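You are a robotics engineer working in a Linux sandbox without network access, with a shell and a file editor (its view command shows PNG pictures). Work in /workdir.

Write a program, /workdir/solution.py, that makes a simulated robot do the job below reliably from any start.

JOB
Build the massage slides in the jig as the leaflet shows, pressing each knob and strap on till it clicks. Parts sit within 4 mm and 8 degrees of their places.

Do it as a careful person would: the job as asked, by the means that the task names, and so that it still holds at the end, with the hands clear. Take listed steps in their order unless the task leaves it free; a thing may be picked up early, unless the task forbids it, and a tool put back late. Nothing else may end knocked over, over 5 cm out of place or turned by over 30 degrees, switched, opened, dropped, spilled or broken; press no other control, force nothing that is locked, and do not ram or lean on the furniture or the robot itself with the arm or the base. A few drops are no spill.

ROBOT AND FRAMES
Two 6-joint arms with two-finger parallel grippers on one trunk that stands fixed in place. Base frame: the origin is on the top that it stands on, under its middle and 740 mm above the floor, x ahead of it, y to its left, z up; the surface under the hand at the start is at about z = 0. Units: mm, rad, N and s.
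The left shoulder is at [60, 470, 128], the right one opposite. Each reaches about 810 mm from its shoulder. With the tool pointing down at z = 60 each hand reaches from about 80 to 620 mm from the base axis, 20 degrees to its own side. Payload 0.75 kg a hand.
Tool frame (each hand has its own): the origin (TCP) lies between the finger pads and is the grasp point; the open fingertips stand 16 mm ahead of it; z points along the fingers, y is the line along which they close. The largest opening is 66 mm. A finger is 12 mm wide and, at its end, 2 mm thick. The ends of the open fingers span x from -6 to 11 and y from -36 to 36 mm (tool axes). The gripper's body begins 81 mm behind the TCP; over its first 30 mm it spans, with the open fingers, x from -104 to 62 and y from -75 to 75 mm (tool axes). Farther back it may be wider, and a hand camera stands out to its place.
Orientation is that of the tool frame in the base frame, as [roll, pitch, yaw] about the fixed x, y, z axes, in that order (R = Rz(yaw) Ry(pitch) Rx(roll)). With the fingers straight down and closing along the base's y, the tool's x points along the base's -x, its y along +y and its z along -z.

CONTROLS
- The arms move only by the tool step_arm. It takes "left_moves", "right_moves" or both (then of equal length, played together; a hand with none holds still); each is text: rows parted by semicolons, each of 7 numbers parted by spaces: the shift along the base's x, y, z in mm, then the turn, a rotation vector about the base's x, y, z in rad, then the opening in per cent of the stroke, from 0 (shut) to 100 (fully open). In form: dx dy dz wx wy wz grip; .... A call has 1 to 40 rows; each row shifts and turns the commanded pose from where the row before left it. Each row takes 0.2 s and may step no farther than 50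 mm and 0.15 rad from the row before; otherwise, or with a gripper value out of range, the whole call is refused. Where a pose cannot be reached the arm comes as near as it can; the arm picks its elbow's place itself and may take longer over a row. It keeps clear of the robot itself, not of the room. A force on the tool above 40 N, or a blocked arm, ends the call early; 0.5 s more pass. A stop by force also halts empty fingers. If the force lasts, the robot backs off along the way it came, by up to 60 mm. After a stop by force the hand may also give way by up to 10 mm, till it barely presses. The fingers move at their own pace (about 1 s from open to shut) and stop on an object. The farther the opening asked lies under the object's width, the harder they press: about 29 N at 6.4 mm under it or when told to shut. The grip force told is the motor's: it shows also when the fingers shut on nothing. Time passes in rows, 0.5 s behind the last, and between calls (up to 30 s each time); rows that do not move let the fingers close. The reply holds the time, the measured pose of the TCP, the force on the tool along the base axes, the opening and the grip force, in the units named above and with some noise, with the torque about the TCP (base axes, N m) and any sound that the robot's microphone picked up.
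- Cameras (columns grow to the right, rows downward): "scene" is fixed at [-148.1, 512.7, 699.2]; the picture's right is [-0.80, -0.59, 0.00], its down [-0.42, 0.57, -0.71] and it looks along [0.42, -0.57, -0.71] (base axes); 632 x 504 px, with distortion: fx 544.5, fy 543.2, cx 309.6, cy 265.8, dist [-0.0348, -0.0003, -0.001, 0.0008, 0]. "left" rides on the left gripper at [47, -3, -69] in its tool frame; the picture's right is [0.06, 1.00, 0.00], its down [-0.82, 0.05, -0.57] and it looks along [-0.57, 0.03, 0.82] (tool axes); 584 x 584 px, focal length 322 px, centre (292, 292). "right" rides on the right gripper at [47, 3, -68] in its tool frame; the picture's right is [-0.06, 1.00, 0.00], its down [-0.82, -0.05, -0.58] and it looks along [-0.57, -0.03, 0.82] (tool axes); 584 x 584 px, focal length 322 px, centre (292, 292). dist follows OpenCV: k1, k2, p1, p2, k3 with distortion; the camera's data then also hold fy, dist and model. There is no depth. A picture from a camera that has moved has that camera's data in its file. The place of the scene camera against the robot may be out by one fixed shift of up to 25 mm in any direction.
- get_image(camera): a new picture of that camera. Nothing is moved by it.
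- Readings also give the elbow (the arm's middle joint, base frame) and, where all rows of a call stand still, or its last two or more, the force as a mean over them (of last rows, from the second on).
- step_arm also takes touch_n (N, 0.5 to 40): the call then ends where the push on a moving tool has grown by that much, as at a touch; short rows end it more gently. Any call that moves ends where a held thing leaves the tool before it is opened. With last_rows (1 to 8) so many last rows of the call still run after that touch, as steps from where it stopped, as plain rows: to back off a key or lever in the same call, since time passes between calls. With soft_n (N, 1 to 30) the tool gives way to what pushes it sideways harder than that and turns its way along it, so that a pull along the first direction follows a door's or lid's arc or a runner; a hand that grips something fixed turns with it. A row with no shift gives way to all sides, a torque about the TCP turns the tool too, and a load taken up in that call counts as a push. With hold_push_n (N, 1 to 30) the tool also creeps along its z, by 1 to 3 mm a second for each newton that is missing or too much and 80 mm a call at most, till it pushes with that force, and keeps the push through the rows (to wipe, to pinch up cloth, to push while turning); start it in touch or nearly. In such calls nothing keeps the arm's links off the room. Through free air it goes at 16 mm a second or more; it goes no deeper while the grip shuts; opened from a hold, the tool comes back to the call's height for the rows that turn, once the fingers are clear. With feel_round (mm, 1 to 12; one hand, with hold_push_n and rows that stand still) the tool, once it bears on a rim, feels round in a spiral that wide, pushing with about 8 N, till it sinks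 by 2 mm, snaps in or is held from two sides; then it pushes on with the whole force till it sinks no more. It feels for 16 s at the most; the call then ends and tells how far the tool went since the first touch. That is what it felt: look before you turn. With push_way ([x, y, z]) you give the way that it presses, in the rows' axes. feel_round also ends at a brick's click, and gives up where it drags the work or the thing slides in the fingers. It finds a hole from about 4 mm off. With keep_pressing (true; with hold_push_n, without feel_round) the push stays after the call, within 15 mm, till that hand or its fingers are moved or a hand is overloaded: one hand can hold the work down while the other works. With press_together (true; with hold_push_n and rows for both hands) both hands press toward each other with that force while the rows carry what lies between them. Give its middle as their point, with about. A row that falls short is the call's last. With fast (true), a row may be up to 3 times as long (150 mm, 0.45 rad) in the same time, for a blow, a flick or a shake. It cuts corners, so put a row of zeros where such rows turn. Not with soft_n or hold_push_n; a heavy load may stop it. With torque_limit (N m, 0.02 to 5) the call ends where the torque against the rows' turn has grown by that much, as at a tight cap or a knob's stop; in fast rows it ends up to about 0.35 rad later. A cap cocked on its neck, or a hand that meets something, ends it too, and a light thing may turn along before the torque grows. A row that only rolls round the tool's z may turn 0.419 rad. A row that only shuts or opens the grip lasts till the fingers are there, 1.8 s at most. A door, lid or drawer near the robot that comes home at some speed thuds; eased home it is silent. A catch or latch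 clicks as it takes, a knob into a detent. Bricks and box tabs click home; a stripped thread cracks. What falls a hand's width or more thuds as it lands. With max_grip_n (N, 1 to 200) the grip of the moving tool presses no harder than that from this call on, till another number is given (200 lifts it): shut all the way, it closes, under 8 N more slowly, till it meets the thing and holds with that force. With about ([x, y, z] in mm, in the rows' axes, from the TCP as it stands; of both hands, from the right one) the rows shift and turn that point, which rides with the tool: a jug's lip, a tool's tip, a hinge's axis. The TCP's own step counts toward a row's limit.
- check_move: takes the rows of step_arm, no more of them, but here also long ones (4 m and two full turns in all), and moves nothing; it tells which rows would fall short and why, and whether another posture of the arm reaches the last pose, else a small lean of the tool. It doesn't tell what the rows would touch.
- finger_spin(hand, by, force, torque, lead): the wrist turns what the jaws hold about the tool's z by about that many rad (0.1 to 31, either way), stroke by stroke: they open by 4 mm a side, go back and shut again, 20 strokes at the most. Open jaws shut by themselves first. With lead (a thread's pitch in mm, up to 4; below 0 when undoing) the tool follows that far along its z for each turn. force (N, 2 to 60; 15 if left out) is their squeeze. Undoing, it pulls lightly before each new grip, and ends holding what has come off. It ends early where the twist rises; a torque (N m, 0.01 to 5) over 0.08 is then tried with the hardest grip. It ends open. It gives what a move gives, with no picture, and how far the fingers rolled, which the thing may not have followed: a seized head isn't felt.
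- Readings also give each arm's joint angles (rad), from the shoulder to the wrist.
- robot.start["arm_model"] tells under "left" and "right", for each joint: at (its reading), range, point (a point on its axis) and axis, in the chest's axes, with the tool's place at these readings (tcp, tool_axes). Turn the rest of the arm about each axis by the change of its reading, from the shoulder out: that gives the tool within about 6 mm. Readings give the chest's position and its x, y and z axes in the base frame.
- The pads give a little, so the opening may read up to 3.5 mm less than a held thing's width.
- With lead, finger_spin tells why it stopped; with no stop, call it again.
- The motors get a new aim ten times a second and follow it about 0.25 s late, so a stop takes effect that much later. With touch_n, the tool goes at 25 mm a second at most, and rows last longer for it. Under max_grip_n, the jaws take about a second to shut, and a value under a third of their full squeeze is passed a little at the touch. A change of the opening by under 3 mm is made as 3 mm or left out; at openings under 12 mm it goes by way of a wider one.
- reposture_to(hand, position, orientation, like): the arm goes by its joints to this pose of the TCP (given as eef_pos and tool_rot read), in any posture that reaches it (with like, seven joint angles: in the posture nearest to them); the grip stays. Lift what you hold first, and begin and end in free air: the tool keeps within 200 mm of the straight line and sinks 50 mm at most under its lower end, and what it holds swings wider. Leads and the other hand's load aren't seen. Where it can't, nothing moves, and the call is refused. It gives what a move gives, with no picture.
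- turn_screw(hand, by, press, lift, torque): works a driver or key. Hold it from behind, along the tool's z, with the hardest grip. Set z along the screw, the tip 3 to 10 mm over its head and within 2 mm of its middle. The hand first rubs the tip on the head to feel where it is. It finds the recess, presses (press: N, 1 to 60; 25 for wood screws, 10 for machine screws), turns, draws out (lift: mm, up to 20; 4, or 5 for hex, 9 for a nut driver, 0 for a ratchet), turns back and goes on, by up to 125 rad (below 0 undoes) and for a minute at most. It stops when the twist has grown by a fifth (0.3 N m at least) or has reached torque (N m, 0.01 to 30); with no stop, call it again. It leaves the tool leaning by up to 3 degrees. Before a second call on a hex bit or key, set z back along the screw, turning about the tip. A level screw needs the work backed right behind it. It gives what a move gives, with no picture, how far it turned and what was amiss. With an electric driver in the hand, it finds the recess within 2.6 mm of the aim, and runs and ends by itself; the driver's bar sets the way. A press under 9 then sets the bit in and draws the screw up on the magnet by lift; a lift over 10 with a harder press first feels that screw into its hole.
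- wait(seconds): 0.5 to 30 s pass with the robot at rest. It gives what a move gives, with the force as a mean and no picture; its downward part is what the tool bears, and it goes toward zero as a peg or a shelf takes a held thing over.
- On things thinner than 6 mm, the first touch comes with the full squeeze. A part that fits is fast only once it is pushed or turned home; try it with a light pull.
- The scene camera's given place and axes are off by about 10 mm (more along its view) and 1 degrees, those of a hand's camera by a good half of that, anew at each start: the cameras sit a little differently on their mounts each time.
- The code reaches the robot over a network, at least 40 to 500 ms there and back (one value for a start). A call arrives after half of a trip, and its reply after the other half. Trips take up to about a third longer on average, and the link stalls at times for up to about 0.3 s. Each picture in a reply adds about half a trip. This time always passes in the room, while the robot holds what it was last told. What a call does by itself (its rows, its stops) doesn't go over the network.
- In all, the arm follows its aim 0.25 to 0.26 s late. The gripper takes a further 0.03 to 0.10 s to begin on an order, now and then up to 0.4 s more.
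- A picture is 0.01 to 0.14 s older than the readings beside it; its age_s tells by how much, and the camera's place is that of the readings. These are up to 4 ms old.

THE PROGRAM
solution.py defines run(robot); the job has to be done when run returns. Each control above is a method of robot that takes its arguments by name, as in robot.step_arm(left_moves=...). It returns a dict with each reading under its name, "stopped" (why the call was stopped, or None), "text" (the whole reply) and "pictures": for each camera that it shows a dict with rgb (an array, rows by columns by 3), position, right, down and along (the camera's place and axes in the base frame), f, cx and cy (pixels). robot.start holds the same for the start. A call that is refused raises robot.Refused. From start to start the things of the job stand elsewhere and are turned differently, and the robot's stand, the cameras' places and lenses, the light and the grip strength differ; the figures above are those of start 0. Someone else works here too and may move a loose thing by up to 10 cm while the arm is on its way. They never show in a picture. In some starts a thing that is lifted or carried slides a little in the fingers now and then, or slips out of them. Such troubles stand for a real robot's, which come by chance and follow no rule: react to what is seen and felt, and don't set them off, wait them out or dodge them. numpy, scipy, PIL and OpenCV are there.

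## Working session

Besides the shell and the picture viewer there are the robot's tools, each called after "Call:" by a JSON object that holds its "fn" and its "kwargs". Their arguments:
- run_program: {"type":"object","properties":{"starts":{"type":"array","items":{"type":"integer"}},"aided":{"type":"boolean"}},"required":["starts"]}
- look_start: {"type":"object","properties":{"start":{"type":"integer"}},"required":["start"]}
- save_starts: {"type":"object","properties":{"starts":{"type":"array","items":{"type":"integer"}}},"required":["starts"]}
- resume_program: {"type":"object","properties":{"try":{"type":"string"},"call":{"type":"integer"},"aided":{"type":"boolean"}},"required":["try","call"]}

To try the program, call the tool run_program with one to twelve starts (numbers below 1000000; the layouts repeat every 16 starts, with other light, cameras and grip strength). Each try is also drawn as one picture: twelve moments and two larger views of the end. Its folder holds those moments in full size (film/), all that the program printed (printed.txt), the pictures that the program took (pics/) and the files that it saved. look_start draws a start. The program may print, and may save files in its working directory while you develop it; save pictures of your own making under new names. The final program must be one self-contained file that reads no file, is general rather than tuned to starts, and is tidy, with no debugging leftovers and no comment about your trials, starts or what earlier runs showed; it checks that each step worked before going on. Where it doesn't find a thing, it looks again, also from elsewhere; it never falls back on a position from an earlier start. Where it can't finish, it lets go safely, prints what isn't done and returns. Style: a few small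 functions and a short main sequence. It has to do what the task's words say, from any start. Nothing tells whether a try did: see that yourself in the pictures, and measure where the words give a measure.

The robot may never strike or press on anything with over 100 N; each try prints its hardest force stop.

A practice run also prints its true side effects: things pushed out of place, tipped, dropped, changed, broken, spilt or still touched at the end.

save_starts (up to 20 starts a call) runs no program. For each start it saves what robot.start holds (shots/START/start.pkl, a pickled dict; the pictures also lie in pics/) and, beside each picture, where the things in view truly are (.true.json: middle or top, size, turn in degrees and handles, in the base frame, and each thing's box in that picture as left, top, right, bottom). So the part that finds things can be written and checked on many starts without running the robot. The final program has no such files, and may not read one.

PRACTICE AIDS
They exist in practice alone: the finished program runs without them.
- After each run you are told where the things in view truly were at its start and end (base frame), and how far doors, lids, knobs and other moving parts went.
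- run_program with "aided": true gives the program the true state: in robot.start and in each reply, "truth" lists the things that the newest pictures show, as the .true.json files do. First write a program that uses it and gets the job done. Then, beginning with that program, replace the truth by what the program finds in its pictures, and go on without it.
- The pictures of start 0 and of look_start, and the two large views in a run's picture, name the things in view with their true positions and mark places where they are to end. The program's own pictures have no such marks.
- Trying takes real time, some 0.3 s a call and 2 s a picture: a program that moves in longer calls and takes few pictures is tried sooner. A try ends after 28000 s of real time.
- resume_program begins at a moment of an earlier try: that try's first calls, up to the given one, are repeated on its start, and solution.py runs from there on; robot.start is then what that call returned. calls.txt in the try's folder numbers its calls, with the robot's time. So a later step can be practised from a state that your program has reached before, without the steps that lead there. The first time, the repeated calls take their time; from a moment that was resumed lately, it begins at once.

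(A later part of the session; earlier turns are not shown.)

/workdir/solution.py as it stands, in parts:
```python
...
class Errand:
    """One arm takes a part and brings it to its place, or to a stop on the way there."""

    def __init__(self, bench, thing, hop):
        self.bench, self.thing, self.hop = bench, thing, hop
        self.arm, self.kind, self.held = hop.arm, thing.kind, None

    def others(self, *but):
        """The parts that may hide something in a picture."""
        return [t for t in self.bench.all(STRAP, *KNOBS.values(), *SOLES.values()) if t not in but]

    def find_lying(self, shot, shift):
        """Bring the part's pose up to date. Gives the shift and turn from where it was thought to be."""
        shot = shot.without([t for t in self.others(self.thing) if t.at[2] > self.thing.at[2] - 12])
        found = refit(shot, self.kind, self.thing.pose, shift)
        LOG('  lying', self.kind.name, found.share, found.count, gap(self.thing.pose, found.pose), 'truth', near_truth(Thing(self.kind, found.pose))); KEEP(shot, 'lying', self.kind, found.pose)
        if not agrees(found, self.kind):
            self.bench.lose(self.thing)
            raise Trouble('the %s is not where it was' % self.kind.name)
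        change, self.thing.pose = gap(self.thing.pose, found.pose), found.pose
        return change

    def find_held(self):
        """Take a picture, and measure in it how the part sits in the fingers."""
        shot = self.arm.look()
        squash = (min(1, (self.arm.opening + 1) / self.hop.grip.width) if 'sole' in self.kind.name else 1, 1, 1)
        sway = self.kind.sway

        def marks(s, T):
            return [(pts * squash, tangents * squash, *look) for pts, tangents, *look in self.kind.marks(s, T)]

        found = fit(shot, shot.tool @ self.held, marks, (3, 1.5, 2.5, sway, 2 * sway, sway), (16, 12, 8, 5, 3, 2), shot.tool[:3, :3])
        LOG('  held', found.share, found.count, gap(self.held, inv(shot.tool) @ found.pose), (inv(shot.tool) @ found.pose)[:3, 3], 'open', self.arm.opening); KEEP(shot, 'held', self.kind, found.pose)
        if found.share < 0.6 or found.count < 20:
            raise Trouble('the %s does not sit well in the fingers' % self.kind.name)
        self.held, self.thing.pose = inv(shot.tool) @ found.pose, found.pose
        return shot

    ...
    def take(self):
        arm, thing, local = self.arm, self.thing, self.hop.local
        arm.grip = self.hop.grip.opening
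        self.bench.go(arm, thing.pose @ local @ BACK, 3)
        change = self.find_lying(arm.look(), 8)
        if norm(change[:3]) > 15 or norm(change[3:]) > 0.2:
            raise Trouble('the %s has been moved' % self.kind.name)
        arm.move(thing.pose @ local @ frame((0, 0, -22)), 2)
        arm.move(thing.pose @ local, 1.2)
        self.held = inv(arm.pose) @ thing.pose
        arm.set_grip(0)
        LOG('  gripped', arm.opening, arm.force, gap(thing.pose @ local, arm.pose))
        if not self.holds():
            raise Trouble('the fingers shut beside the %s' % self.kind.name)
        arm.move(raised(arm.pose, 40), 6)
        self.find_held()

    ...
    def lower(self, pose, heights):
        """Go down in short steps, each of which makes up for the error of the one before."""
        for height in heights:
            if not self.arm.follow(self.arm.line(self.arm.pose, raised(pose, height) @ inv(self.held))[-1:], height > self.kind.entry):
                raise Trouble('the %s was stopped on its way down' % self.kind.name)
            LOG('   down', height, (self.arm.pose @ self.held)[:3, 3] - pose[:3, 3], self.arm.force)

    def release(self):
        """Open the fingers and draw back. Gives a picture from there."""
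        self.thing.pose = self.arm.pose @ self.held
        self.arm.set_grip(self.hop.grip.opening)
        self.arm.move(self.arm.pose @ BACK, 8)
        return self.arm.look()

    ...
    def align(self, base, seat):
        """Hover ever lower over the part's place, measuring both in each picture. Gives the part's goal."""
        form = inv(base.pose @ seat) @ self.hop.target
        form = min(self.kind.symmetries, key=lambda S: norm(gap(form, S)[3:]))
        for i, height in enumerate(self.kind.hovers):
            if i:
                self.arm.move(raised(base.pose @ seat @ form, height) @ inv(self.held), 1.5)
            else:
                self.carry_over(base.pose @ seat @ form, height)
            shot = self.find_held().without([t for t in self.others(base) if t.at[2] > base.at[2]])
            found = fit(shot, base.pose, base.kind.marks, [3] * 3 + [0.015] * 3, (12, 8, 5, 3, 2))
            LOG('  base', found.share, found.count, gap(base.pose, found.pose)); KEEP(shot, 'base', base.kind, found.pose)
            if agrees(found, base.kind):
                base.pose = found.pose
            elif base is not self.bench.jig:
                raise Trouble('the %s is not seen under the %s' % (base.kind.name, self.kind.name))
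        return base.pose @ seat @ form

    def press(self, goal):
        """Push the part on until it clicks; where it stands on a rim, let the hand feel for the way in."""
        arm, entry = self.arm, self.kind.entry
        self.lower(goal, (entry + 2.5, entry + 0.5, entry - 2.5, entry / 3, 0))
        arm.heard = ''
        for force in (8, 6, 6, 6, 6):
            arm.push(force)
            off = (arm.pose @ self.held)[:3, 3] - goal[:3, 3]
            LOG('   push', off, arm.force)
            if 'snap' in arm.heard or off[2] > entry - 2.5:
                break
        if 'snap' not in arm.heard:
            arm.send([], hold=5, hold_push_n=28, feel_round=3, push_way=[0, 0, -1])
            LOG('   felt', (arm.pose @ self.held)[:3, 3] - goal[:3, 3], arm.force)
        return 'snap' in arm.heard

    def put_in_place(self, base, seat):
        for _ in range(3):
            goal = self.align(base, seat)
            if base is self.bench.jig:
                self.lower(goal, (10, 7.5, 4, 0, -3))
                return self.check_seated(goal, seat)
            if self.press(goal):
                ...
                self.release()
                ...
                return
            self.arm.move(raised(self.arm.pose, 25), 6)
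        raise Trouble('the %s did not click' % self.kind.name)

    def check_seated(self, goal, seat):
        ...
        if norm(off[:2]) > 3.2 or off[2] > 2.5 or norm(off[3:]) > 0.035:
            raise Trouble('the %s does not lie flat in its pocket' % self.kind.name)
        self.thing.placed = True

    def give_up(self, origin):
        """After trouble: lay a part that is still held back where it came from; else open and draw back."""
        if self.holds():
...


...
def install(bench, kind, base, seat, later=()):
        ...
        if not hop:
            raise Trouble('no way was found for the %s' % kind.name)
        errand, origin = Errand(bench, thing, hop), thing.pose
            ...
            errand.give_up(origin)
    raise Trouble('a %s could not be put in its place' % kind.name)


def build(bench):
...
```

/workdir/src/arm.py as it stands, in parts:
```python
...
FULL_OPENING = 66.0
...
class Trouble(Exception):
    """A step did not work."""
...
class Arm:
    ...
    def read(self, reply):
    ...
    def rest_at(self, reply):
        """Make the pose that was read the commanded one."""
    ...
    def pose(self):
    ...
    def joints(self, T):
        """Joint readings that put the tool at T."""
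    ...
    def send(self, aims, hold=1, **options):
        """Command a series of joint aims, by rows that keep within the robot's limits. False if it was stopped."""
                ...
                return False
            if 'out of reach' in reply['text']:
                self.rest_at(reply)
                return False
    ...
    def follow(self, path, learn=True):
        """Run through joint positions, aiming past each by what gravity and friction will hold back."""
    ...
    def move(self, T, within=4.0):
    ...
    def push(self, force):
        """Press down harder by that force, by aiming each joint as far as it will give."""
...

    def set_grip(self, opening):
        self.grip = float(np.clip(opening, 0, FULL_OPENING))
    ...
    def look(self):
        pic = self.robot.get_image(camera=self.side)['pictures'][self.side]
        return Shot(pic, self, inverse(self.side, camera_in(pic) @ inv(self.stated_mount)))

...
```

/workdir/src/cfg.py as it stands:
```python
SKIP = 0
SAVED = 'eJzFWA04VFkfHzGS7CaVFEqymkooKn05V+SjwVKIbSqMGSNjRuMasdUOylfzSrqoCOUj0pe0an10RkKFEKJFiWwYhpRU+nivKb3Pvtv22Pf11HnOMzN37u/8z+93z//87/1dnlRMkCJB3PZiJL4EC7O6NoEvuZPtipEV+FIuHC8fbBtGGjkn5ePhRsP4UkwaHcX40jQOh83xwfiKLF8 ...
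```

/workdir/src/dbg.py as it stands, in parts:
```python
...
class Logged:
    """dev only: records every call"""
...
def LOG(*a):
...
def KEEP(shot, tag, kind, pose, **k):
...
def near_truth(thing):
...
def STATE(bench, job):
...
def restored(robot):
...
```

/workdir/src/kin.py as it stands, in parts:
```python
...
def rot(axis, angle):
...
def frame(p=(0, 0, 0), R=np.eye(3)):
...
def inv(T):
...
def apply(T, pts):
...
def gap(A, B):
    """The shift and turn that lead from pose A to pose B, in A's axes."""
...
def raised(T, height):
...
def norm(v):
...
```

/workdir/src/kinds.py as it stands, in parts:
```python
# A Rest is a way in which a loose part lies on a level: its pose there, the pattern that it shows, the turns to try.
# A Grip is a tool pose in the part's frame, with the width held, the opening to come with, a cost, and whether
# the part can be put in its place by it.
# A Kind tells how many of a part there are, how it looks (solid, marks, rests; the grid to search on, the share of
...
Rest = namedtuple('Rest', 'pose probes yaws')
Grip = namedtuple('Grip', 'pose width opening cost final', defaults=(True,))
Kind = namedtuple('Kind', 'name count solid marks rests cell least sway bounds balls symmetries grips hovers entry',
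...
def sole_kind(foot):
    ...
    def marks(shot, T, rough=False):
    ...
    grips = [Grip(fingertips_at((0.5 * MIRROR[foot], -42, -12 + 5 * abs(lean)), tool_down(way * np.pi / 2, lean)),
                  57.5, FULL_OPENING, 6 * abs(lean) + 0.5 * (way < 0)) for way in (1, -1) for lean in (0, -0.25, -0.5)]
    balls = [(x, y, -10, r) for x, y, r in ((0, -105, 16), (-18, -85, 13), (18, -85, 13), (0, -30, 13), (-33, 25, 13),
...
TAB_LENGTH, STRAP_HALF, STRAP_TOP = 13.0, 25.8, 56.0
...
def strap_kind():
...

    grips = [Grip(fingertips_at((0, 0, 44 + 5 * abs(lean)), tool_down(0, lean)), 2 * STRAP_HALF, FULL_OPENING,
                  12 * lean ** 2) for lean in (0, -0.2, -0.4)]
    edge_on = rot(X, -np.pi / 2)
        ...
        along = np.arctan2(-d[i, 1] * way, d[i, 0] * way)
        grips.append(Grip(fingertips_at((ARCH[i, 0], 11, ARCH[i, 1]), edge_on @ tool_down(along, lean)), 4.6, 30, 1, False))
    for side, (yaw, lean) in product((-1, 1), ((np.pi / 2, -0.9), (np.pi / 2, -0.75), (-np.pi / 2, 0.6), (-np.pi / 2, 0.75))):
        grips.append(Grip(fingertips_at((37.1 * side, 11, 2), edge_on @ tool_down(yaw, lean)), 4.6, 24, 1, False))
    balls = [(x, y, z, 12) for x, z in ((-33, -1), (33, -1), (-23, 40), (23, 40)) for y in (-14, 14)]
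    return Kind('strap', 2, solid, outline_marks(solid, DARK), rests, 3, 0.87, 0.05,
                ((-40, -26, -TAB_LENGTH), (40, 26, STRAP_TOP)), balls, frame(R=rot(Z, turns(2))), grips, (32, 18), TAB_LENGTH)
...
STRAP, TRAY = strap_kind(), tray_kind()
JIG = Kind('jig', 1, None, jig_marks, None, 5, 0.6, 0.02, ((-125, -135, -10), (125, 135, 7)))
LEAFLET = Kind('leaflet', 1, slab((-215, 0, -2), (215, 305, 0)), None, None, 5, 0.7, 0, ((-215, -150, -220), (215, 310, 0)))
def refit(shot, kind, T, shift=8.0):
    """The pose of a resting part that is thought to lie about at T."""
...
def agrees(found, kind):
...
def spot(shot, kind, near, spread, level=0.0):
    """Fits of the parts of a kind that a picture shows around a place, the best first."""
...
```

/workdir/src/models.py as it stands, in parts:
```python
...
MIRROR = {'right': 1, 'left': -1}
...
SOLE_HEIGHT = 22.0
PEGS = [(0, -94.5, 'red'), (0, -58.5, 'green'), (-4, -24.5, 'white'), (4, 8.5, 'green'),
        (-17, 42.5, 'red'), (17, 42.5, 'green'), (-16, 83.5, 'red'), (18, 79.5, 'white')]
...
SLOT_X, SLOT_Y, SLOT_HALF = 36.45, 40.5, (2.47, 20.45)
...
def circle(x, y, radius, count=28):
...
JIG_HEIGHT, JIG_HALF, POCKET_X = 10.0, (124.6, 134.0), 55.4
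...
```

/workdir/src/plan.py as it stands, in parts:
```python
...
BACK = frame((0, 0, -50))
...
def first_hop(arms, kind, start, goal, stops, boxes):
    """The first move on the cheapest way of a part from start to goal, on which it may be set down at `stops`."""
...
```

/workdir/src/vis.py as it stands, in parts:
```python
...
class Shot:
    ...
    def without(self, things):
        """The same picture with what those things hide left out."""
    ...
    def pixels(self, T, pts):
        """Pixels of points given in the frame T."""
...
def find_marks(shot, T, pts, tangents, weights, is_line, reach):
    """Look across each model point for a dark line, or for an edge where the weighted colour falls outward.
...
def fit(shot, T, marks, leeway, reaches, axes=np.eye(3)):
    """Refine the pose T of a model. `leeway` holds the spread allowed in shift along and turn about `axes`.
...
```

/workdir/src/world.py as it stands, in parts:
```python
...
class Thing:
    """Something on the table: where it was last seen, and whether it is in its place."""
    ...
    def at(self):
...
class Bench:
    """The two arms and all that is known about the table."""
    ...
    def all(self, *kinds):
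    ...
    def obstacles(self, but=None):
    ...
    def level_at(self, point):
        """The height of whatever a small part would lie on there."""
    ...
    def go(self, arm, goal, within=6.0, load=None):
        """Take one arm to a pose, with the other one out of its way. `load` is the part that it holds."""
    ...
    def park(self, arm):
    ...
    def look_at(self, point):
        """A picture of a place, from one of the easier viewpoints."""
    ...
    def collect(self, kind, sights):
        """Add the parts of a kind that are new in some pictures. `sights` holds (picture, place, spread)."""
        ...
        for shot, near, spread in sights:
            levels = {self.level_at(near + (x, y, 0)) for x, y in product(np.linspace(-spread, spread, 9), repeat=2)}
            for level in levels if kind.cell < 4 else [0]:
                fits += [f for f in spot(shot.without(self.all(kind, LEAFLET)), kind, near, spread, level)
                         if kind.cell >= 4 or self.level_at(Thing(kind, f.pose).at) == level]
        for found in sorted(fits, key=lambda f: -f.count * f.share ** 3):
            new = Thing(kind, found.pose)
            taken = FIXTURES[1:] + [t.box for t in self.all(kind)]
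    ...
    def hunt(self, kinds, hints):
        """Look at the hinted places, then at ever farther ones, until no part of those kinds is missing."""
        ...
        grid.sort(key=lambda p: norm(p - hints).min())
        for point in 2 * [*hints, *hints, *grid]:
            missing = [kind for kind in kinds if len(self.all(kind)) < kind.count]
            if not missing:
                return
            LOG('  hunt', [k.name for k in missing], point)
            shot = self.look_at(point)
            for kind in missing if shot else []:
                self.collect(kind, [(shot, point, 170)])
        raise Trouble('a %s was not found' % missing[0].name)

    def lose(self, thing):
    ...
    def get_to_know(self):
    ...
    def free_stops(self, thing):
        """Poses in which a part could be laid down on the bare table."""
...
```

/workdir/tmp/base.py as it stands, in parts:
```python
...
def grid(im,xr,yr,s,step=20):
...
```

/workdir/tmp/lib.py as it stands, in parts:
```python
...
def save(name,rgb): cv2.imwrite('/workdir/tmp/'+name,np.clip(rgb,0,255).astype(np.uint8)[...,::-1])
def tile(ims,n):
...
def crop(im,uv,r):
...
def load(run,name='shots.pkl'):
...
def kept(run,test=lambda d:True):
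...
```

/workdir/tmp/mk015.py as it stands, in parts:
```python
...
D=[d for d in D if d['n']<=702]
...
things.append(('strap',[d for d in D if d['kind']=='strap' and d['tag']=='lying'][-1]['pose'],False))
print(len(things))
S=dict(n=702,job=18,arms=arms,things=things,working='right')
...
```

View /workdir/tmp/m.png

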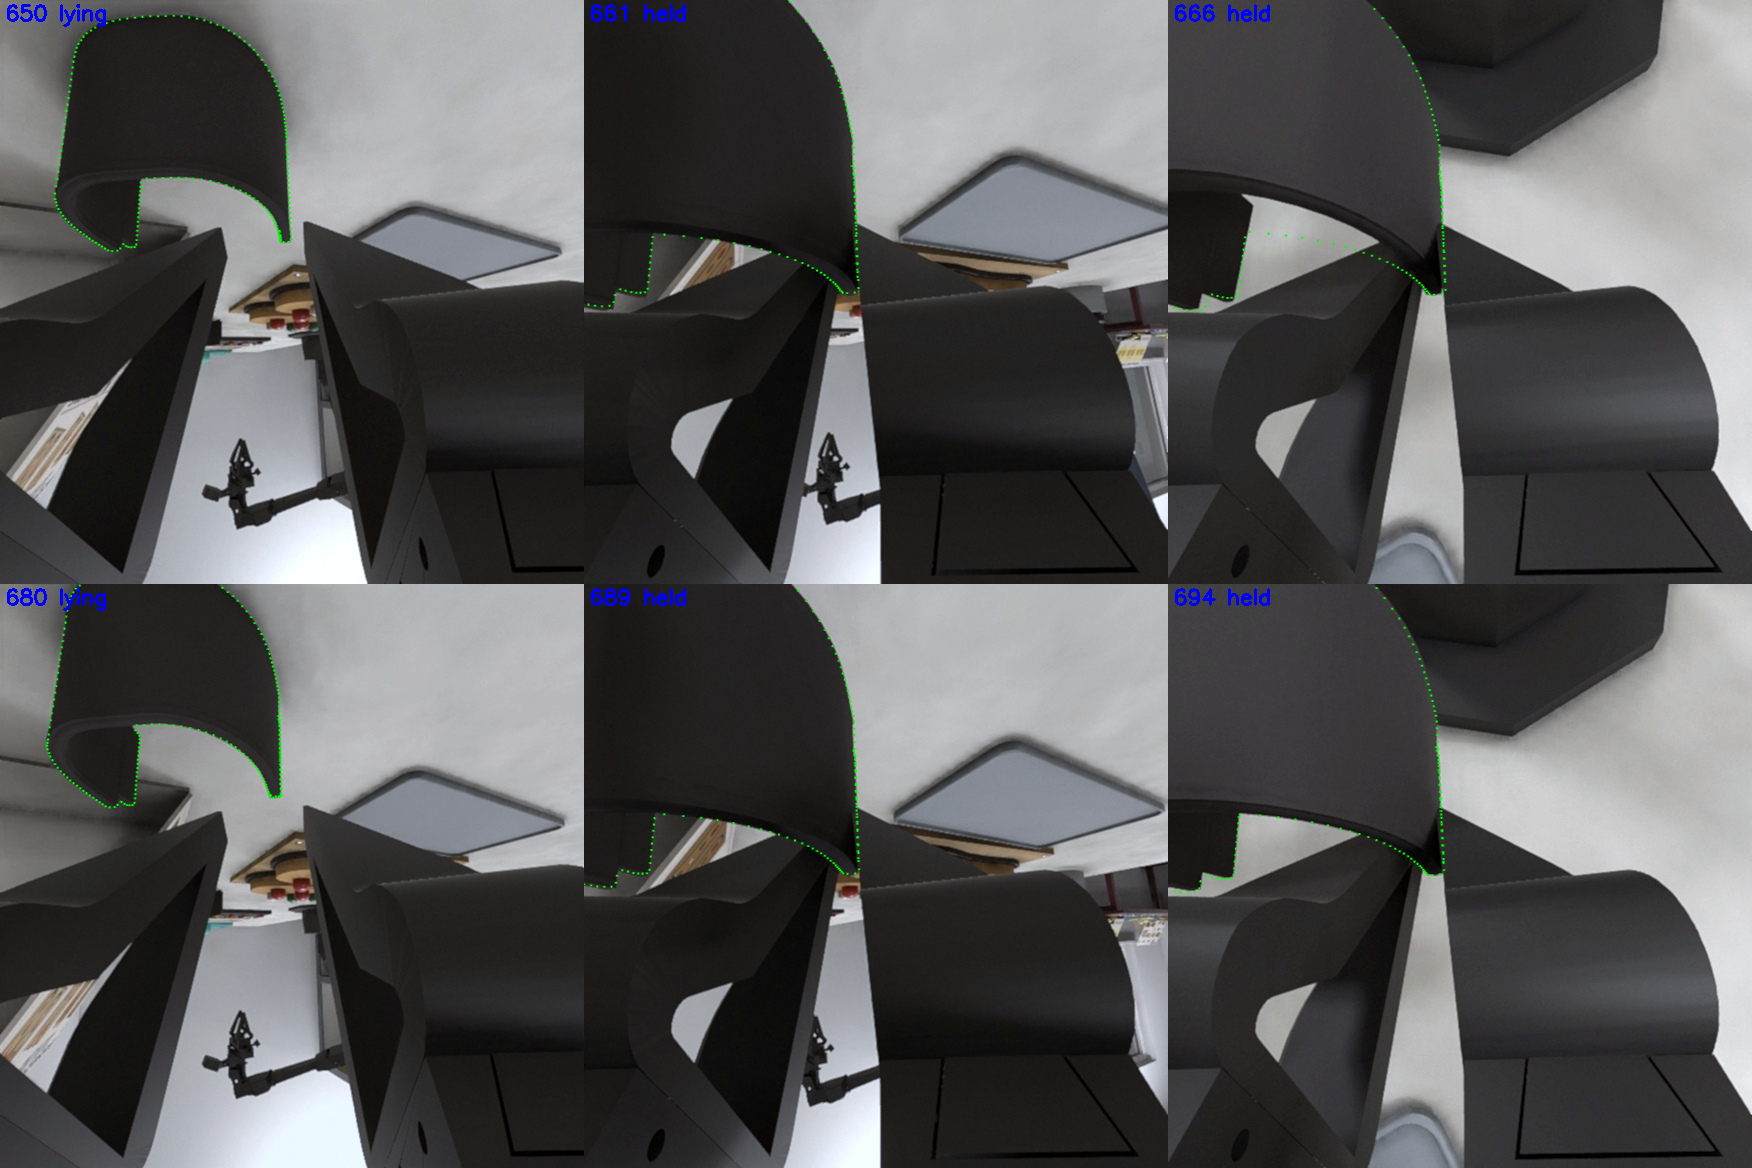

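```bash
cd /workdir
python3 - <<'E'
s=open('src/kinds.py').read()
s=s.replace("""# A Grip is a tool pose in the part's frame, with the width held, the opening to come with, a cost, and whether
# the part can be put in its place by it.""","""# A Grip is a tool pose in the part's frame, with the width held, the opening to come with, a cost, the axis along
# which the part is squashed by it (if any), and whether the part can be put in its place by it.""")
s=s.replace("'pose width opening cost final', defaults=(True,))","'pose width opening cost squashes final', defaults=(None, True))")
s=s.replace("57.5, FULL_OPENING, 6 * abs(lean) + 0.5 * (way < 0))","57.5, FULL_OPENING, 6 * abs(lean) + 0.5 * (way < 0), X)")
s=s.replace("""2 * STRAP_HALF, FULL_OPENING,
                  12 * lean ** 2)""","""2 * STRAP_HALF, FULL_OPENING,
                  12 * lean ** 2, Y)""")
s=s.replace("4.6, 30, 1, False","4.6, 30, 1, final=False").replace("4.6, 24, 1, False","4.6, 24, 1, final=False")
s=s.replace("rests, 3, 0.87, 0.05,","rests, 3, 0.87, 0.015,")
open('src/kinds.py','w').write(s)

s=open('src/arm.py').read()
s=s.replace("""            if 'out of reach' in reply['text']:
                self.rest_at(reply)""","""            if options or 'out of reach' in reply['text']:
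                self.rest_at(reply)""")
s=s.replace("""        pic = self.robot.get_image(camera=self.side)['pictures'][self.side]
""","""        pic = self.robot.get_image(camera=self.side)['pictures'][self.side]
""")
s=s.replace("""    def set_grip(self, opening):""","""    def relax(self):
        \"\"\"Stop pressing, and stay in place.\"\"\"
        self.follow([self.q], learn=False)

    def set_grip(self, opening):""")
open('src/arm.py','w').write(s)

s=open('src/world.py').read()
s=s.replace("""            levels = {self.level_at(near + (x, y, 0)) for x, y in product(np.linspace(-spread, spread, 9), repeat=2)}
            for level in levels if kind.cell < 4 else [0]:
                fits += [f for f in spot(shot.without(self.all(kind, LEAFLET)), kind, near, spread, level)
                         if kind.cell >= 4 or self.level_at(Thing(kind, f.pose).at) == level]
""","""            levels = {self.level_at(near + (x, y, 0)) for x, y in product(np.linspace(-spread, spread, 9), repeat=2)}
            anywhere = kind.cell < 4 and spread < 200
            for level in levels if anywhere else [0]:
                fits += [f for f in spot(shot.without(self.all(kind, LEAFLET)), kind, near, spread, level)
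                         if not anywhere or self.level_at(Thing(kind, f.pose).at) == level]
""")
s=s.replace("""        for point in 2 * [*hints, *hints, *grid]:
            missing = [kind for kind in kinds if len(self.all(kind)) < kind.count]
            if not missing:
                return
            LOG('  hunt', [k.name for k in missing], point)
            shot = self.look_at(point)
            for kind in missing if shot else []:
                self.collect(kind, [(shot, point, 170)])
        raise""","""        for count in (4, len(grid), len(grid)):
            for point in [*hints, *hints, *grid[:count]]:
                missing = [kind for kind in kinds if len(self.all(kind)) < kind.count]
                if not missing:
                    return
                LOG('  hunt', [k.name for k in missing], point)
                shot = self.look_at(point)
                if shot: KEEP(shot, 'hunt', missing[0], frame(point))
                for kind in missing if shot else []:
                    self.collect(kind, [(shot, point, 170)])
            self.misses = []
        raise""")
open('src/world.py','w').write(s)
E
cat > src/work.py <<'E'


# ---------------------------------------------------------------- handling a part

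PADS = frame((2.5, 0, 11))
SHIFTS = [frame(p) for p in ((0, 0, 0), (5, 0, 0), (-5, 0, 0), (0, 0, 5))]
PIVOTS = [PADS @ frame(R=rot(Y, a)) @ inv(PADS) for a in np.arange(-7, 8) * 0.07]


class Errand:
    """One arm takes a part and brings it to its place, or to a stop on the way there."""

    def __init__(self, bench, thing, hop):
        self.bench, self.thing, self.hop = bench, thing, hop
        self.arm, self.kind, self.held = hop.arm, thing.kind, None

    def others(self, *but):
        """The parts that may hide something in a picture."""
        return [t for t in self.bench.all(STRAP, *KNOBS.values(), *SOLES.values()) if t not in but]

    def find_lying(self, shot, shift):
        """Bring the part's pose up to date. Gives the shift and turn from where it was thought to be."""
        shot = shot.without([t for t in self.others(self.thing) if t.at[2] > self.thing.at[2] - 12])
        found = refit(shot, self.kind, self.thing.pose, shift)
        LOG('  lying', self.kind.name, found.share, found.count, gap(self.thing.pose, found.pose), 'truth', near_truth(Thing(self.kind, found.pose))); KEEP(shot, 'lying', self.kind, found.pose)
        if not agrees(found, self.kind):
            self.bench.lose(self.thing)
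            raise Trouble('the %s is not where it was' % self.kind.name)
        change, self.thing.pose = gap(self.thing.pose, found.pose), found.pose
        return change

    def held_marks(self, shot, T):
        """The part's marks, as far as the fingers squash it."""
        scale = np.ones(4)
        if self.hop.grip.squashes is not None:
            scale[self.hop.grip.squashes] = max(0.47, shot.opening / self.hop.grip.width)
        return [(pts * scale[:3], tangents * scale[:3], *look) for pts, tangents, *look in self.kind.marks(shot, T * scale)]

    def find_held(self):
        """Take a picture, and measure in it how the part sits in the fingers, in which it may have slid."""
        def after(slide):
            return fit(shot, shot.tool @ slide @ self.held, self.held_marks, (3, 1.5, 2.5, *[self.kind.sway] * 3),
                       (16, 12, 8, 5, 3, 2), shot.tool[:3, :3])

        shot = self.arm.look()
        found = after(frame())
        if found.share < 0.8:
            pivots = PIVOTS if self.kind.sway > 1e-3 else [frame()]
            other = max((after(shift @ pivot) for shift, pivot in product(SHIFTS, pivots)), key=lambda f: f.count * f.share)
            LOG('  slid?', found.share, found.count, other.share, other.count)
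            found = other if other.count * other.share > 1.25 * found.count * found.share else found
        LOG('  held', found.share, found.count, gap(self.held, inv(shot.tool) @ found.pose), (inv(shot.tool) @ found.pose)[:3, 3], 'open', self.arm.opening); KEEP(shot, 'held', self.kind, found.pose, squash=(self.hop.grip.squashes, self.hop.grip.width))
        if not self.holds() or found.share < 0.55 or found.count < 18:
            raise Trouble('the %s does not sit well in the fingers' % self.kind.name)
        self.held, self.thing.pose = inv(shot.tool) @ found.pose, found.pose
        return shot

    def holds(self):
        return self.arm.grip == 0 and self.arm.opening > 0.3 * self.hop.grip.width

    def take(self):
        arm, thing, local = self.arm, self.thing, self.hop.local
        arm.grip = self.hop.grip.opening
        self.bench.go(arm, thing.pose @ local @ BACK, 3)
        change = self.find_lying(arm.look(), 8)
        if norm(change[:3]) > 15 or norm(change[3:]) > 0.2:
            raise Trouble('the %s has been moved' % self.kind.name)
        arm.move(thing.pose @ local @ frame((0, 0, -22)), 2)
        arm.move(thing.pose @ local, 1.2)
        self.held = inv(arm.pose) @ thing.pose
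        arm.set_grip(0)
        LOG('  gripped', arm.opening, arm.force, gap(thing.pose @ local, arm.pose))
        if not self.holds():
            raise Trouble('the fingers shut beside the %s' % self.kind.name)
        arm.move(raised(arm.pose, 40), 6)
        self.find_held()

    def carry_over(self, pose, height):
        self.thing.pose = self.arm.pose @ self.held
        self.bench.go(self.arm, raised(pose, height) @ inv(self.held), 2.5, self.thing)

    def height_over(self, pose):
        return (self.arm.pose @ self.held)[2, 3] - pose[2, 3]

    def lower(self, pose, heights):
        """Go down in short steps, each of which makes up for the error of the one before, until the part bears."""
        for height in heights:
            if not self.arm.follow([self.arm.joints(raised(pose, height) @ inv(self.held))], height > self.kind.entry):
                raise Trouble('the %s was stopped on its way down' % self.kind.name)
            LOG('   down', height, (self.arm.pose @ self.held)[:3, 3] - pose[:3, 3], self.arm.force)
            if self.height_over(pose) > height + 3 and self.arm.force[2] > 7:
                return

    def release(self):
        """Open the fingers and draw back. Gives a picture from there."""
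        self.thing.pose = self.arm.pose @ self.held
        self.arm.relax()
        self.arm.set_grip(self.hop.grip.opening)
        self.arm.move(self.arm.pose @ BACK, 8)
        return self.arm.look()

    def set_down(self, pose):
        self.carry_over(pose, 35)
        self.find_held()
        self.lower(pose, (15, 8, 3, 0, -2))
        self.find_lying(self.release(), 8)

    def align(self, base, seat):
        """Hover ever lower over the part's place, measuring both in each picture. Gives the part's goal."""
        form = inv(base.pose @ seat) @ self.hop.target
        form = min(self.kind.symmetries, key=lambda S: norm(gap(form, S)[3:]))
        for i, height in enumerate(self.kind.hovers):
            if i:
                self.arm.move(raised(base.pose @ seat @ form, height) @ inv(self.held), 1.5)
            else:
                self.carry_over(base.pose @ seat @ form, height)
            shot = self.find_held().without([t for t in self.others(base) if t.at[2] > base.at[2]])
            found = fit(shot, base.pose, base.kind.marks, [3] * 3 + [0.015] * 3, (12, 8, 5, 3, 2))
            LOG('  base', found.share, found.count, gap(base.pose, found.pose)); KEEP(shot, 'base', base.kind, found.pose)
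            if agrees(found, base.kind):
                base.pose = found.pose
            elif base is not self.bench.jig:
                raise Trouble('the %s is not seen under the %s' % (base.kind.name, self.kind.name))
        return base.pose @ seat @ form

    def press(self, goal):
        """Push the part on until it clicks; where it stands on a rim, let the hand feel for the way in."""
        arm, entry = self.arm, self.kind.entry
        arm.heard = ''
        self.lower(goal, (entry + 2.5, entry + 0.5, *np.arange(entry - 2, -1.5, -2.5)))
        for _ in range(10):
            if 'snap' in arm.heard or self.height_over(goal) > entry - 3 or arm.force[2] > 27:
                break
            arm.push(6)
            LOG('   push', (arm.pose @ self.held)[:3, 3] - goal[:3, 3], arm.force)
        if 'snap' not in arm.heard:
            arm.send([], hold=5, hold_push_n=28, feel_round=3, push_way=[0, 0, -1])
            LOG('   felt', (arm.pose @ self.held)[:3, 3] - goal[:3, 3], arm.force)
        return 'snap' in arm.heard

    def put_in_place(self, base, seat):
        for _ in range(3):
            goal = self.align(base, seat)
            if base is self.bench.jig:
                self.lower(goal, (10, 7.5, 4, 0, -3))
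                return self.check_seated(goal, seat)
            clicked = self.press(goal)
            KEEP(self.arm.look(), 'seated' if clicked else 'stuck', self.kind, goal, base=base.pose, held=self.held, seat=seat, basekind=base.kind.name)
            if clicked:
                KEEP(self.release(), 'after', self.kind, goal, base=base.pose, held=self.held, seat=seat, basekind=base.kind.name)
                self.thing.pose, self.thing.placed = goal, True
                return
            self.arm.move(raised(self.arm.pose, 25), 6)
        raise Trouble('the %s did not click' % self.kind.name)

    def check_seated(self, goal, seat):
        shot = self.release()
        self.thing.pose = goal
        self.find_lying(shot, 4)
        jig = fit(shot.without(self.others()), self.bench.jig.pose, jig_marks, [3] * 3 + [0.015] * 3, (8, 5, 3, 2))
        off = gap(jig.pose @ seat, self.thing.pose)
        LOG('  seated', jig.share, jig.count, off)
        if norm(off[:2]) > 3.2 or off[2] > 2.5 or norm(off[3:]) > 0.035:
            raise Trouble('the %s does not lie flat in its pocket' % self.kind.name)
        self.thing.placed = True

    def give_up(self, origin):
        """After trouble: lay a part that is still held back where it came from; else open and draw back."""
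        if self.holds():
            self.arm.move(raised(self.arm.pose, 20), 8)
            self.carry_over(origin, 35)
            self.lower(origin, (20, 15, 10, 6, 3, 0))
            self.release()
        elif self.arm.grip == 0:
            self.release()
            self.bench.lose(self.thing)


# ---------------------------------------------------------------- the job

Step = namedtuple('Step', 'kind base seat')
STEPS = ([Step(kind, JIG, frame((POCKET_X * MIRROR[foot], 0, SOLE_HEIGHT))) for foot, kind in SOLES.items()]
         + [Step(KNOBS[colour], SOLES[foot], frame((x * MIRROR[foot], y, 0)))
            for colour, foot in product(KNOBS, SOLES) for x, y, c in PEGS if c == colour]
         + [Step(STRAP, sole, frame((0, SLOT_Y, 0))) for sole in SOLES.values()])


def choose(bench, steps):
    """The loose part to use for the first step, so that those for the later ones have short ways, too."""
    kind = steps[0].kind
    if len(bench.all(kind)) < kind.count:
        bench.hunt([kind], np.array([place * (1, 1, 0) for k, place in bench.misses if k is kind][-1:]))
    loose = [t for t in bench.all(kind) if not t.placed]
    goals = [bench.all(step.base)[0].pose @ step.seat for step in steps if step.kind is kind]
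    return loose[optimize.linear_sum_assignment([[norm(t.at - T[:3, 3]) ** 2 for t in loose] for T in goals])[1][0]]


def install(bench, steps):
    """Do the first of these steps, in as many moves and attempts as that takes."""
    kind, base, seat = steps[0].kind, bench.all(steps[0].base)[0], steps[0].seat
    for _ in range(14):
        thing = choose(bench, steps)
        STATE(bench, len(STEPS) - len(steps))
        task = (bench.arms, kind, thing.pose, base.pose @ seat)
        hop = first_hop(*task, [], bench.obstacles(thing)) or first_hop(*task, bench.free_stops(thing), bench.obstacles(thing))
        if not hop:
            raise Trouble('no way was found for the %s' % kind.name)
        errand, origin = Errand(bench, thing, hop), thing.pose
        try:
            errand.take()
            if hop.last:
                return errand.put_in_place(base, seat)
            errand.set_down(hop.target)
        except Trouble as why:
            LOG('TROUBLE', why)
            errand.give_up(origin)
    raise Trouble('a %s could not be put in its place' % kind.name)
E
cat > src/dev.py <<'E'
def run(robot):
    robot = Logged(robot)
    try:
        if SAVED:
            bench, first = restored(robot)
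        else:
            bench, first = Bench(robot), 0
            bench.get_to_know()
        for i in range(first, len(STEPS)):
            if i not in SKIP:
                install(bench, STEPS[i:])
                LOG('DONE', i, STEPS[i].kind.name)
        bench.park(bench.working)
        LOG('ALL DONE'); print('all done')
    except Exception as e:
        LOG(_tb.format_exc()); print(repr(e))
E
cat > tmp/resume.py <<'E'
import sys,pickle,glob,base64,zlib
if len(sys.argv)<2 or sys.argv[1]=='-':
    open('/workdir/src/cfg.py','w').write('SKIP = %s\nSAVED = None\n'%(sys.argv[2] if len(sys.argv)>2 else '()')); sys.exit()
f=open(glob.glob('/workdir/runs/%s*/'%sys.argv[1])[0]+'states.pkl','rb'); D=[]
while True:
    try: D.append(pickle.load(f))
    except Exception: break
if len(sys.argv)<3: print([(d['n'],d['job']) for d in D]); sys.exit()
S=[d for d in D if d['n']==int(sys.argv[2])][-1]
open('/workdir/src/cfg.py','w').write('SKIP = %s\nSAVED = %r\n'%(sys.argv[3] if len(sys.argv)>3 else '()',base64.b64encode(zlib.compress(pickle.dumps(S))).decode()))
E
cat > b.sh <<'E'
#!/bin/bash
cd /workdir; ./build.sh kin vis models arm kinds calib plan world work dbg cfg dev
E
chmod +x b.sh
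sed -i "s/^print(len(things))/things.append(('strap',frame((485.62,272.46,23),rot(Z,np.radians(173)))@frame((0,0,-STRAP_HALF))@STRAP.rests[0].pose,False))/; s/SKIP = 0/SKIP = ()/" tmp/mk015.py
cd tmp; python3 - <<'E'
from lib import *
S=load('009_start9') if 0 else None
E
python3 mk015.py >/dev/null; cd ..; ./b.sh; grep -n "found strap" runs/015*/log.txt | head -3
```

```text
16:[80 166s]   found strap [485.62 272.46  22.98] 0.99 250 truth (array([-3.62, -6.46,  3.02]), 90)
17:[80 166s]   found strap [ 590.74 -294.94   20.23] 1.0 211 truth None
399:[714 696s]   found strap [ 190.56 -362.58   34.92] 0.99 193 truth None
```

Call:
{"fn": "resume_program", "kwargs": {"try": "015_start9", "call": 702, "aided": true}}

```text
start 9: the program ran to its end; ended at 1760 s after 89 calls; force stops 0; side effects: none; picture: runs/017_start9/film.png
truly, at the start (base frame, mm): left-foot massage sole middle [350.0, 450.0, 15.0], turned 58.0 degrees; right-foot massage sole middle [272.0, -390.0, 15.0], turned 63.0 degrees; large red knob middle [246.0, 175.0, 12.0], turned -94.0 degrees; ribbed green knob middle [294.0, 171.0, 11.0], turned -94.0 degrees; small white knob middle [250.0, 223.0, 11.0], turned -94.0 degrees; ribbed green knob middle [202.0, 226.0, 11.0], turned -94.0 degrees; large red knob middle [150.0, 182.0, 12.0], turned -94.0 degrees; ribbed green knob middle [198.0, 178.0, 11.0], turned -94.0 degrees; large red knob middle [298.0, 219.0, 12.0], turned -94.0 degrees; small white knob middle [154.0, 230.0, 11.0], turned -94.0 degrees; sandal strap middle [482.0, 266.0, 26.0], turned 173.0 degrees; large red knob middle [354.0, -226.0, 12.0], turned -93.0 degrees; ribbed green knob middle [261.0, -173.0, 11.0], turned -93.0 degrees; small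 white knob middle [258.0, -221.0, 11.0], turned -93.0 degrees; ribbed green knob middle [308.0, -176.0, 11.0], turned -93.0 degrees; large red knob middle [306.0, -224.0, 12.0], turned -93.0 degrees
truly, at the end (base frame, mm): left-foot massage sole middle [319.0, 55.0, 24.0], turned -90.0 degrees; right-foot massage sole middle [320.0, -56.0, 24.0], turned -91.0 degrees; small white knob middle [399.0, 73.0, 38.0], turned -95.0 degrees; ribbed green knob middle [328.0, 59.0, 39.0], turned -95.0 degrees; large red knob middle [225.0, 55.0, 39.0], turned -79.0 degrees; ribbed green knob middle [261.0, 55.0, 39.0], turned -80.0 degrees; large red knob middle [403.0, 39.0, 39.0], turned -95.0 degrees; small white knob middle [295.0, 51.0, 38.0], turned -79.0 degrees; sandal strap middle [360.0, 55.0, 53.0], turned -90.0 degrees; ribbed green knob middle [262.0, -55.0, 39.0], turned -110.0 degrees; small white knob middle [296.0, -52.0, 38.0], turned -94.0 degrees; ribbed green knob middle [329.0, -60.0, 39.0], turned -78.0 degrees; large red knob middle [226.0, -55.0, 39.0], turned -78.0 degrees; large red knob middle [405.0, -41.0, 39.0], turned -92.0 degrees; small white knob middle [400.0, -75.0, 38.0], turned -78.0 degrees; sandal strap middle [361.0, -57.0, 53.0], turned 89.0 degrees
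all done
```

```bash
cd /workdir; cat > tmp/l.sh <<'E'
#!/bin/bash
# l.sh RUN [grep -v pattern]
cat /workdir/runs/$1*/log.txt | grep -v "${2:-zzzz}" | sed 's/^\[\([0-9]*\) [0-9]*s\]/\1/; s/np.int64//g; s/array//g' | awk '{$1=$1};1' | cut -c1-${3:-170}
E
chmod +x tmp/l.sh; tmp/l.sh 017
```

```text
704 plan strap 0 cost 0.25 0.14 grip ((1), (0)) to 1 [363.81 -56.83 29.6 ] -90.4
706 lying strap 1.0 154 [ 1.35 -1.41 1.51 -0.01 -0.02 -0. ] truth None
712 gripped 23.1 [1.4 1.2 0.2] [-1.13 -0.28 -1.53 -0.01 -0. 0. ]
714 held 1.0 118 [-0.17 -0.23 -1.23 -0.01 -0. -0. ] [ 3.44 -0.59 62.06] open 23.1
717 slid? 0.65 82 0.72 103
717 held 0.72 103 [-1.35 1.56 0.63 -0. 0.07 0. ] [ 4.8 0.97 61.45] open 47.7
717 base 0.87 130 [-0.06 -0.08 0.48 -0.01 -0. 0. ]
720 slid? 0.7 96 0.85 99
720 held 0.85 99 [ 2.46 -1.15 0.76 0. -0.14 0. ] [ 2.28 -0.16 60.86] open 50.7
720 base 0.88 157 [ 0.17 0.02 0.29 0. 0. -0. ]
721 down 15.5 [ 0.87 -0.01 15.78] [-6.8 -9.4 0.9]
722 down 13.5 [ 1.02 -0.05 15.85] [-1.8 -2.1 3.6]
723 down 11.0 [-1.99 0.31 8.15] [1.2 1.9 3.1]
724 down 8.5 [-1.87 -0.2 5.95] [5.7 8.8 0.5]
725 down 6.0 [-1.92 -0.2 5.73] [ 7.8 11.2 1. ]
726 down 3.5 [-1.65 -1.04 1.76] [-2. -1.5 7.6]
727 down 1.0 [-1.55 -1.14 1.76] [2.7 2.3 9.4]
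728 push [-1.49 -1.88 1.19] [-4.4 -8. 7.9]
729 push [-1.42 -2.05 0.79] [-6. -7.5 13.1]
730 push [-1.57 -2.23 0.78] [-4.1 -4.4 17.6]
731 push [-1.57 -2.23 0.78] [-7.1 -8.6 18.8]
732 said: ['heard: snap']
732 push [-2.06 -3.2 -0.48] [-4.7 -7.5 25.5]
737 DONE 18 strap
737 plan strap 0 cost inf 0.13 grip ((0), (0)) to 1 [361.52 53.77 30.8 ] -90.17
737 plan strap 700 cost 1.77 6.41 grip ((0), (41)) to 305 [110. 279.04 13. ] 30.0
742 lying strap 1.0 168 [ 1.49 4.92 -13.16 -0. -0.01 -0. ] truth (([-1.78, 2.95, -1.92]), 90)
745 gripped 4.2 [2.1 0.9 4.6] [ 0.36 0.04 0.7 0. -0. 0. ]
747 held 0.84 52 [-0.77 1.81 3.72 -0.01 -0. 0.01] [ 2.34 -36.97 27.76] open 4.2
750 slid? 0.57 35 0.65 39
750 held 0.65 39 [ 1.25 -3.01 5.96 -0.07 -0. 0.01] [ 8.87 -37.92 26.14] open 4.2
751 down 15 [ 1.59 -1.66 15.54] [ 0.4 -1.8 2.5]
752 down 8 [ 0.13 -1.64 8.38] [ 3. -3.1 5.5]
753 down 3 [-0.08 -1.32 8.12] [ 3.9 -5.5 19.1]
757 lying strap 0.35 59 [-0.06 3.66 -4.94 0.01 -0. 0.03] truth (([-2.71, 0.19, -2.69]), 0)
757 TROUBLE the strap is not where it was
757 hunt ['strap'] [109.85 277.73 0. ]
759 found strap [111.53 274.5 33.17] 0.99 168 truth (([-2.53, 0.5 , 1.83]), 0)
759 plan strap 0 cost 0.24 0.13 grip ((0), (0)) to 1 [361.52 53.77 30.8 ] -90.17
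761 lying strap 1.0 154 [-0.37 0.56 -0.29 -0. 0.02 -0. ] truth (([-2.17, -0.06, 2.12]), 0)
765 gripped 23.1 [ 0.5 -0.3 9.3] [ 0.1 0.54 -0.42 -0. 0. 0.01]
767 held 1.0 120 [ 0.75 0.1 0.19 0.01 -0. 0. ] [ 3.21 -0.75 60.73] open 23.1
770 slid? 0.66 84 0.64 89
770 held 0.66 84 [ 1.88 0.32 2.06 -0. -0. -0. ] [ 5.08 -1.06 58.67] open 48.0
770 base 0.92 132 [-0.5 -0.4 0. -0. 0. 0. ]
778 slid? 0.7 90 0.74 95
778 held 0.7 90 [-0.62 -0.48 -3.12 -0.01 -0.01 -0.01] [ 4.49 -0.61 61.8 ] open 50.7
778 base 0.93 127 [-0.09 -0.09 -0.16 0. 0. 0. ]
779 down 15.5 [ 0.28 0.42 14.92] [ 4.8 -6.6 -1. ]
780 down 13.5 [-0.49 -0.47 14.7 ] [ 6.3 -10.1 1.5]
781 down 11.0 [ 0.98 0.47 12.51] [ 0.1 -1.3 6.6]
782 down 8.5 [ 0.89 0.27 12.01] [ 2.1 -0.5 11.2]
783 said: ['the left tool went since the first touch: [-0.8, 0.9, -11.0]', 'heard: snap', 'stopped in row 5 (left hand): it sank and bears again, or is held from two side
783 felt [ 1.27 -0.69 0.8 ] [-2.9 3.1 -1.7]
789 DONE 19 strap
791 ALL DONE
```

View /workdir/runs/017_start9/film.png

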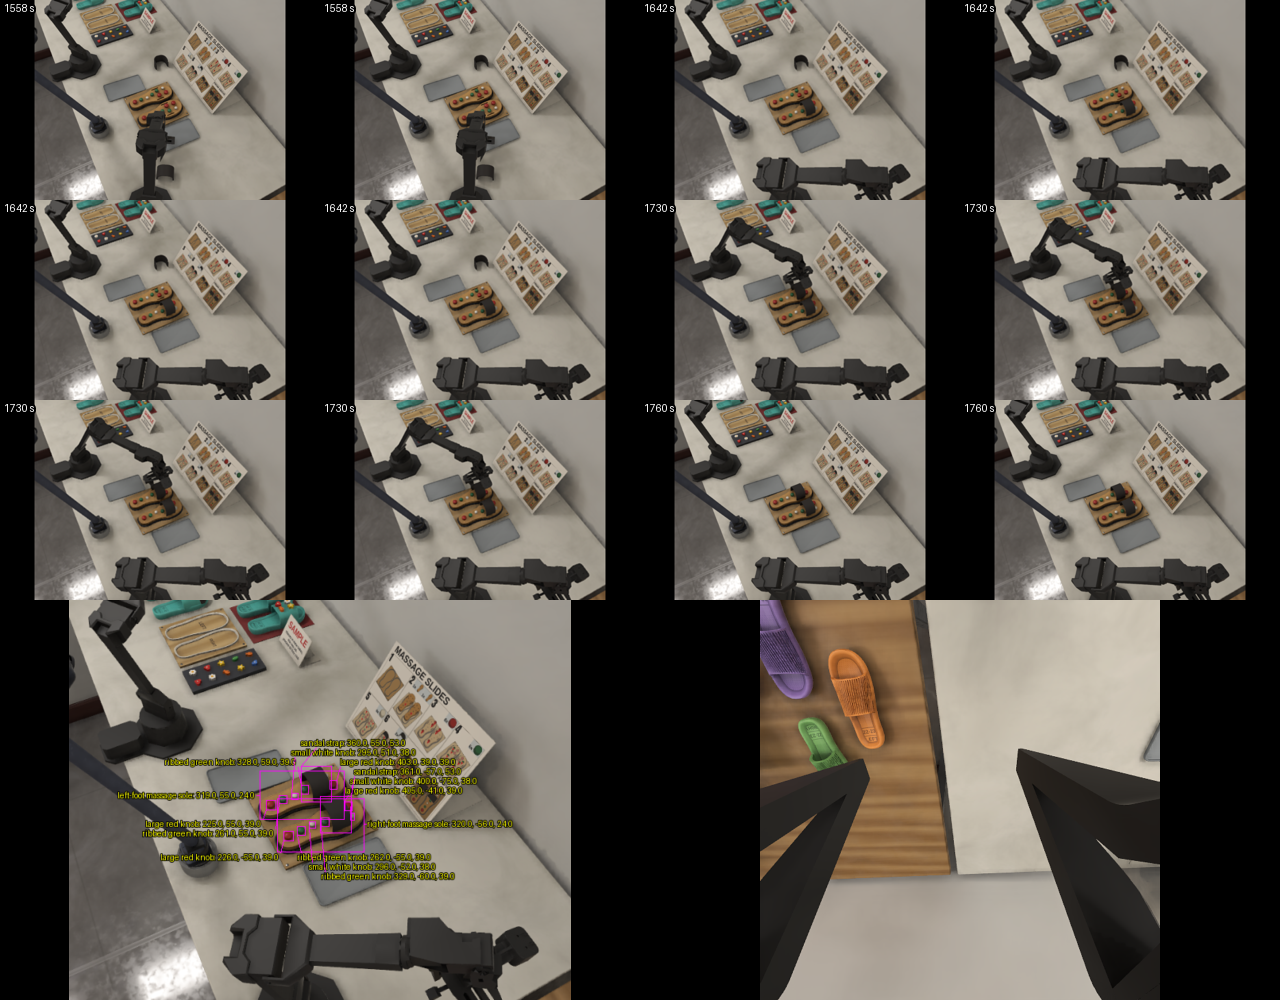

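```bash
cd /workdir/tmp
python3 - <<'E'
s=open('lib.py').read()
s+='''
def marks_of(s):
    if s.d.get('squash') is None or s.d['squash'][0] is None: return s.kind.marks
    sc=np.ones(4); sc[s.d['squash'][0]]=max(.47,s.d['opening']/s.d['squash'][1])
    return lambda shot,T: [(p*sc[:3],t*sc[:3],*l) for p,t,*l in s.kind.marks(shot,T*sc)]
def draw_found(s,T,marks,k=1):
    im=cv2.resize(s.rgb.clip(0,255).astype(np.uint8),None,fx=k,fy=k,interpolation=cv2.INTER_CUBIC)
    for m in marks(s.masked,T):
        if not len(m[0]): continue
        pts,goal,n,ok=find_marks(s.masked,T,*m,2)
        if not len(pts): continue
        uv=s.pixels(T,pts); z=apply(inv(s.pose)@T,pts)[:,2]; good=ok&(abs(((goal-uv)*n).sum(1))<np.maximum(1.2,.7*s.f/z))
        for u,g in zip((uv+.5)*k-.5,good): cv2.circle(im,tuple((u*4).round().astype(int).tolist()),4,(0,255,0) if g else (255,0,255),-1,cv2.LINE_AA,2)
    return im
'''
open('lib.py','w').write(s)
open('v.py','w').write('''from lib import *
ns=[int(a) for a in sys.argv[2:] if a.isdigit()]; tags=[a for a in sys.argv[2:] if not a.isdigit() and a[0]!='-']
S=kept(sys.argv[1],lambda d:d['n'] in ns and (d['tag'] in tags if tags else d['tag']!='base')); ims=[]
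for s in S:
    im=draw_found(s,s.T,marks_of(s)) if '-p' not in sys.argv else s.rgb.clip(0,255).astype(np.uint8).copy()
    if '-z' in sys.argv: im=crop(draw_found(s,s.T,marks_of(s),k=3),s.pixels(s.T,(0,0,5))*3,200)
    if '-s' in sys.argv: im=cv2.resize(im,None,fx=.66,fy=.66,interpolation=cv2.INTER_AREA)
    cv2.putText(im,'%d %s'%(s.n,s.tag),(5,20),0,0.7,(0,0,255),2); ims.append(im)
save('m.png',tile(ims,min(len(ims),4 if '-z' in sys.argv or '-s' in sys.argv else 3)))
''')
E
python3 v.py 017 717 720 747 750 770 778
```

```text
(no output)
```

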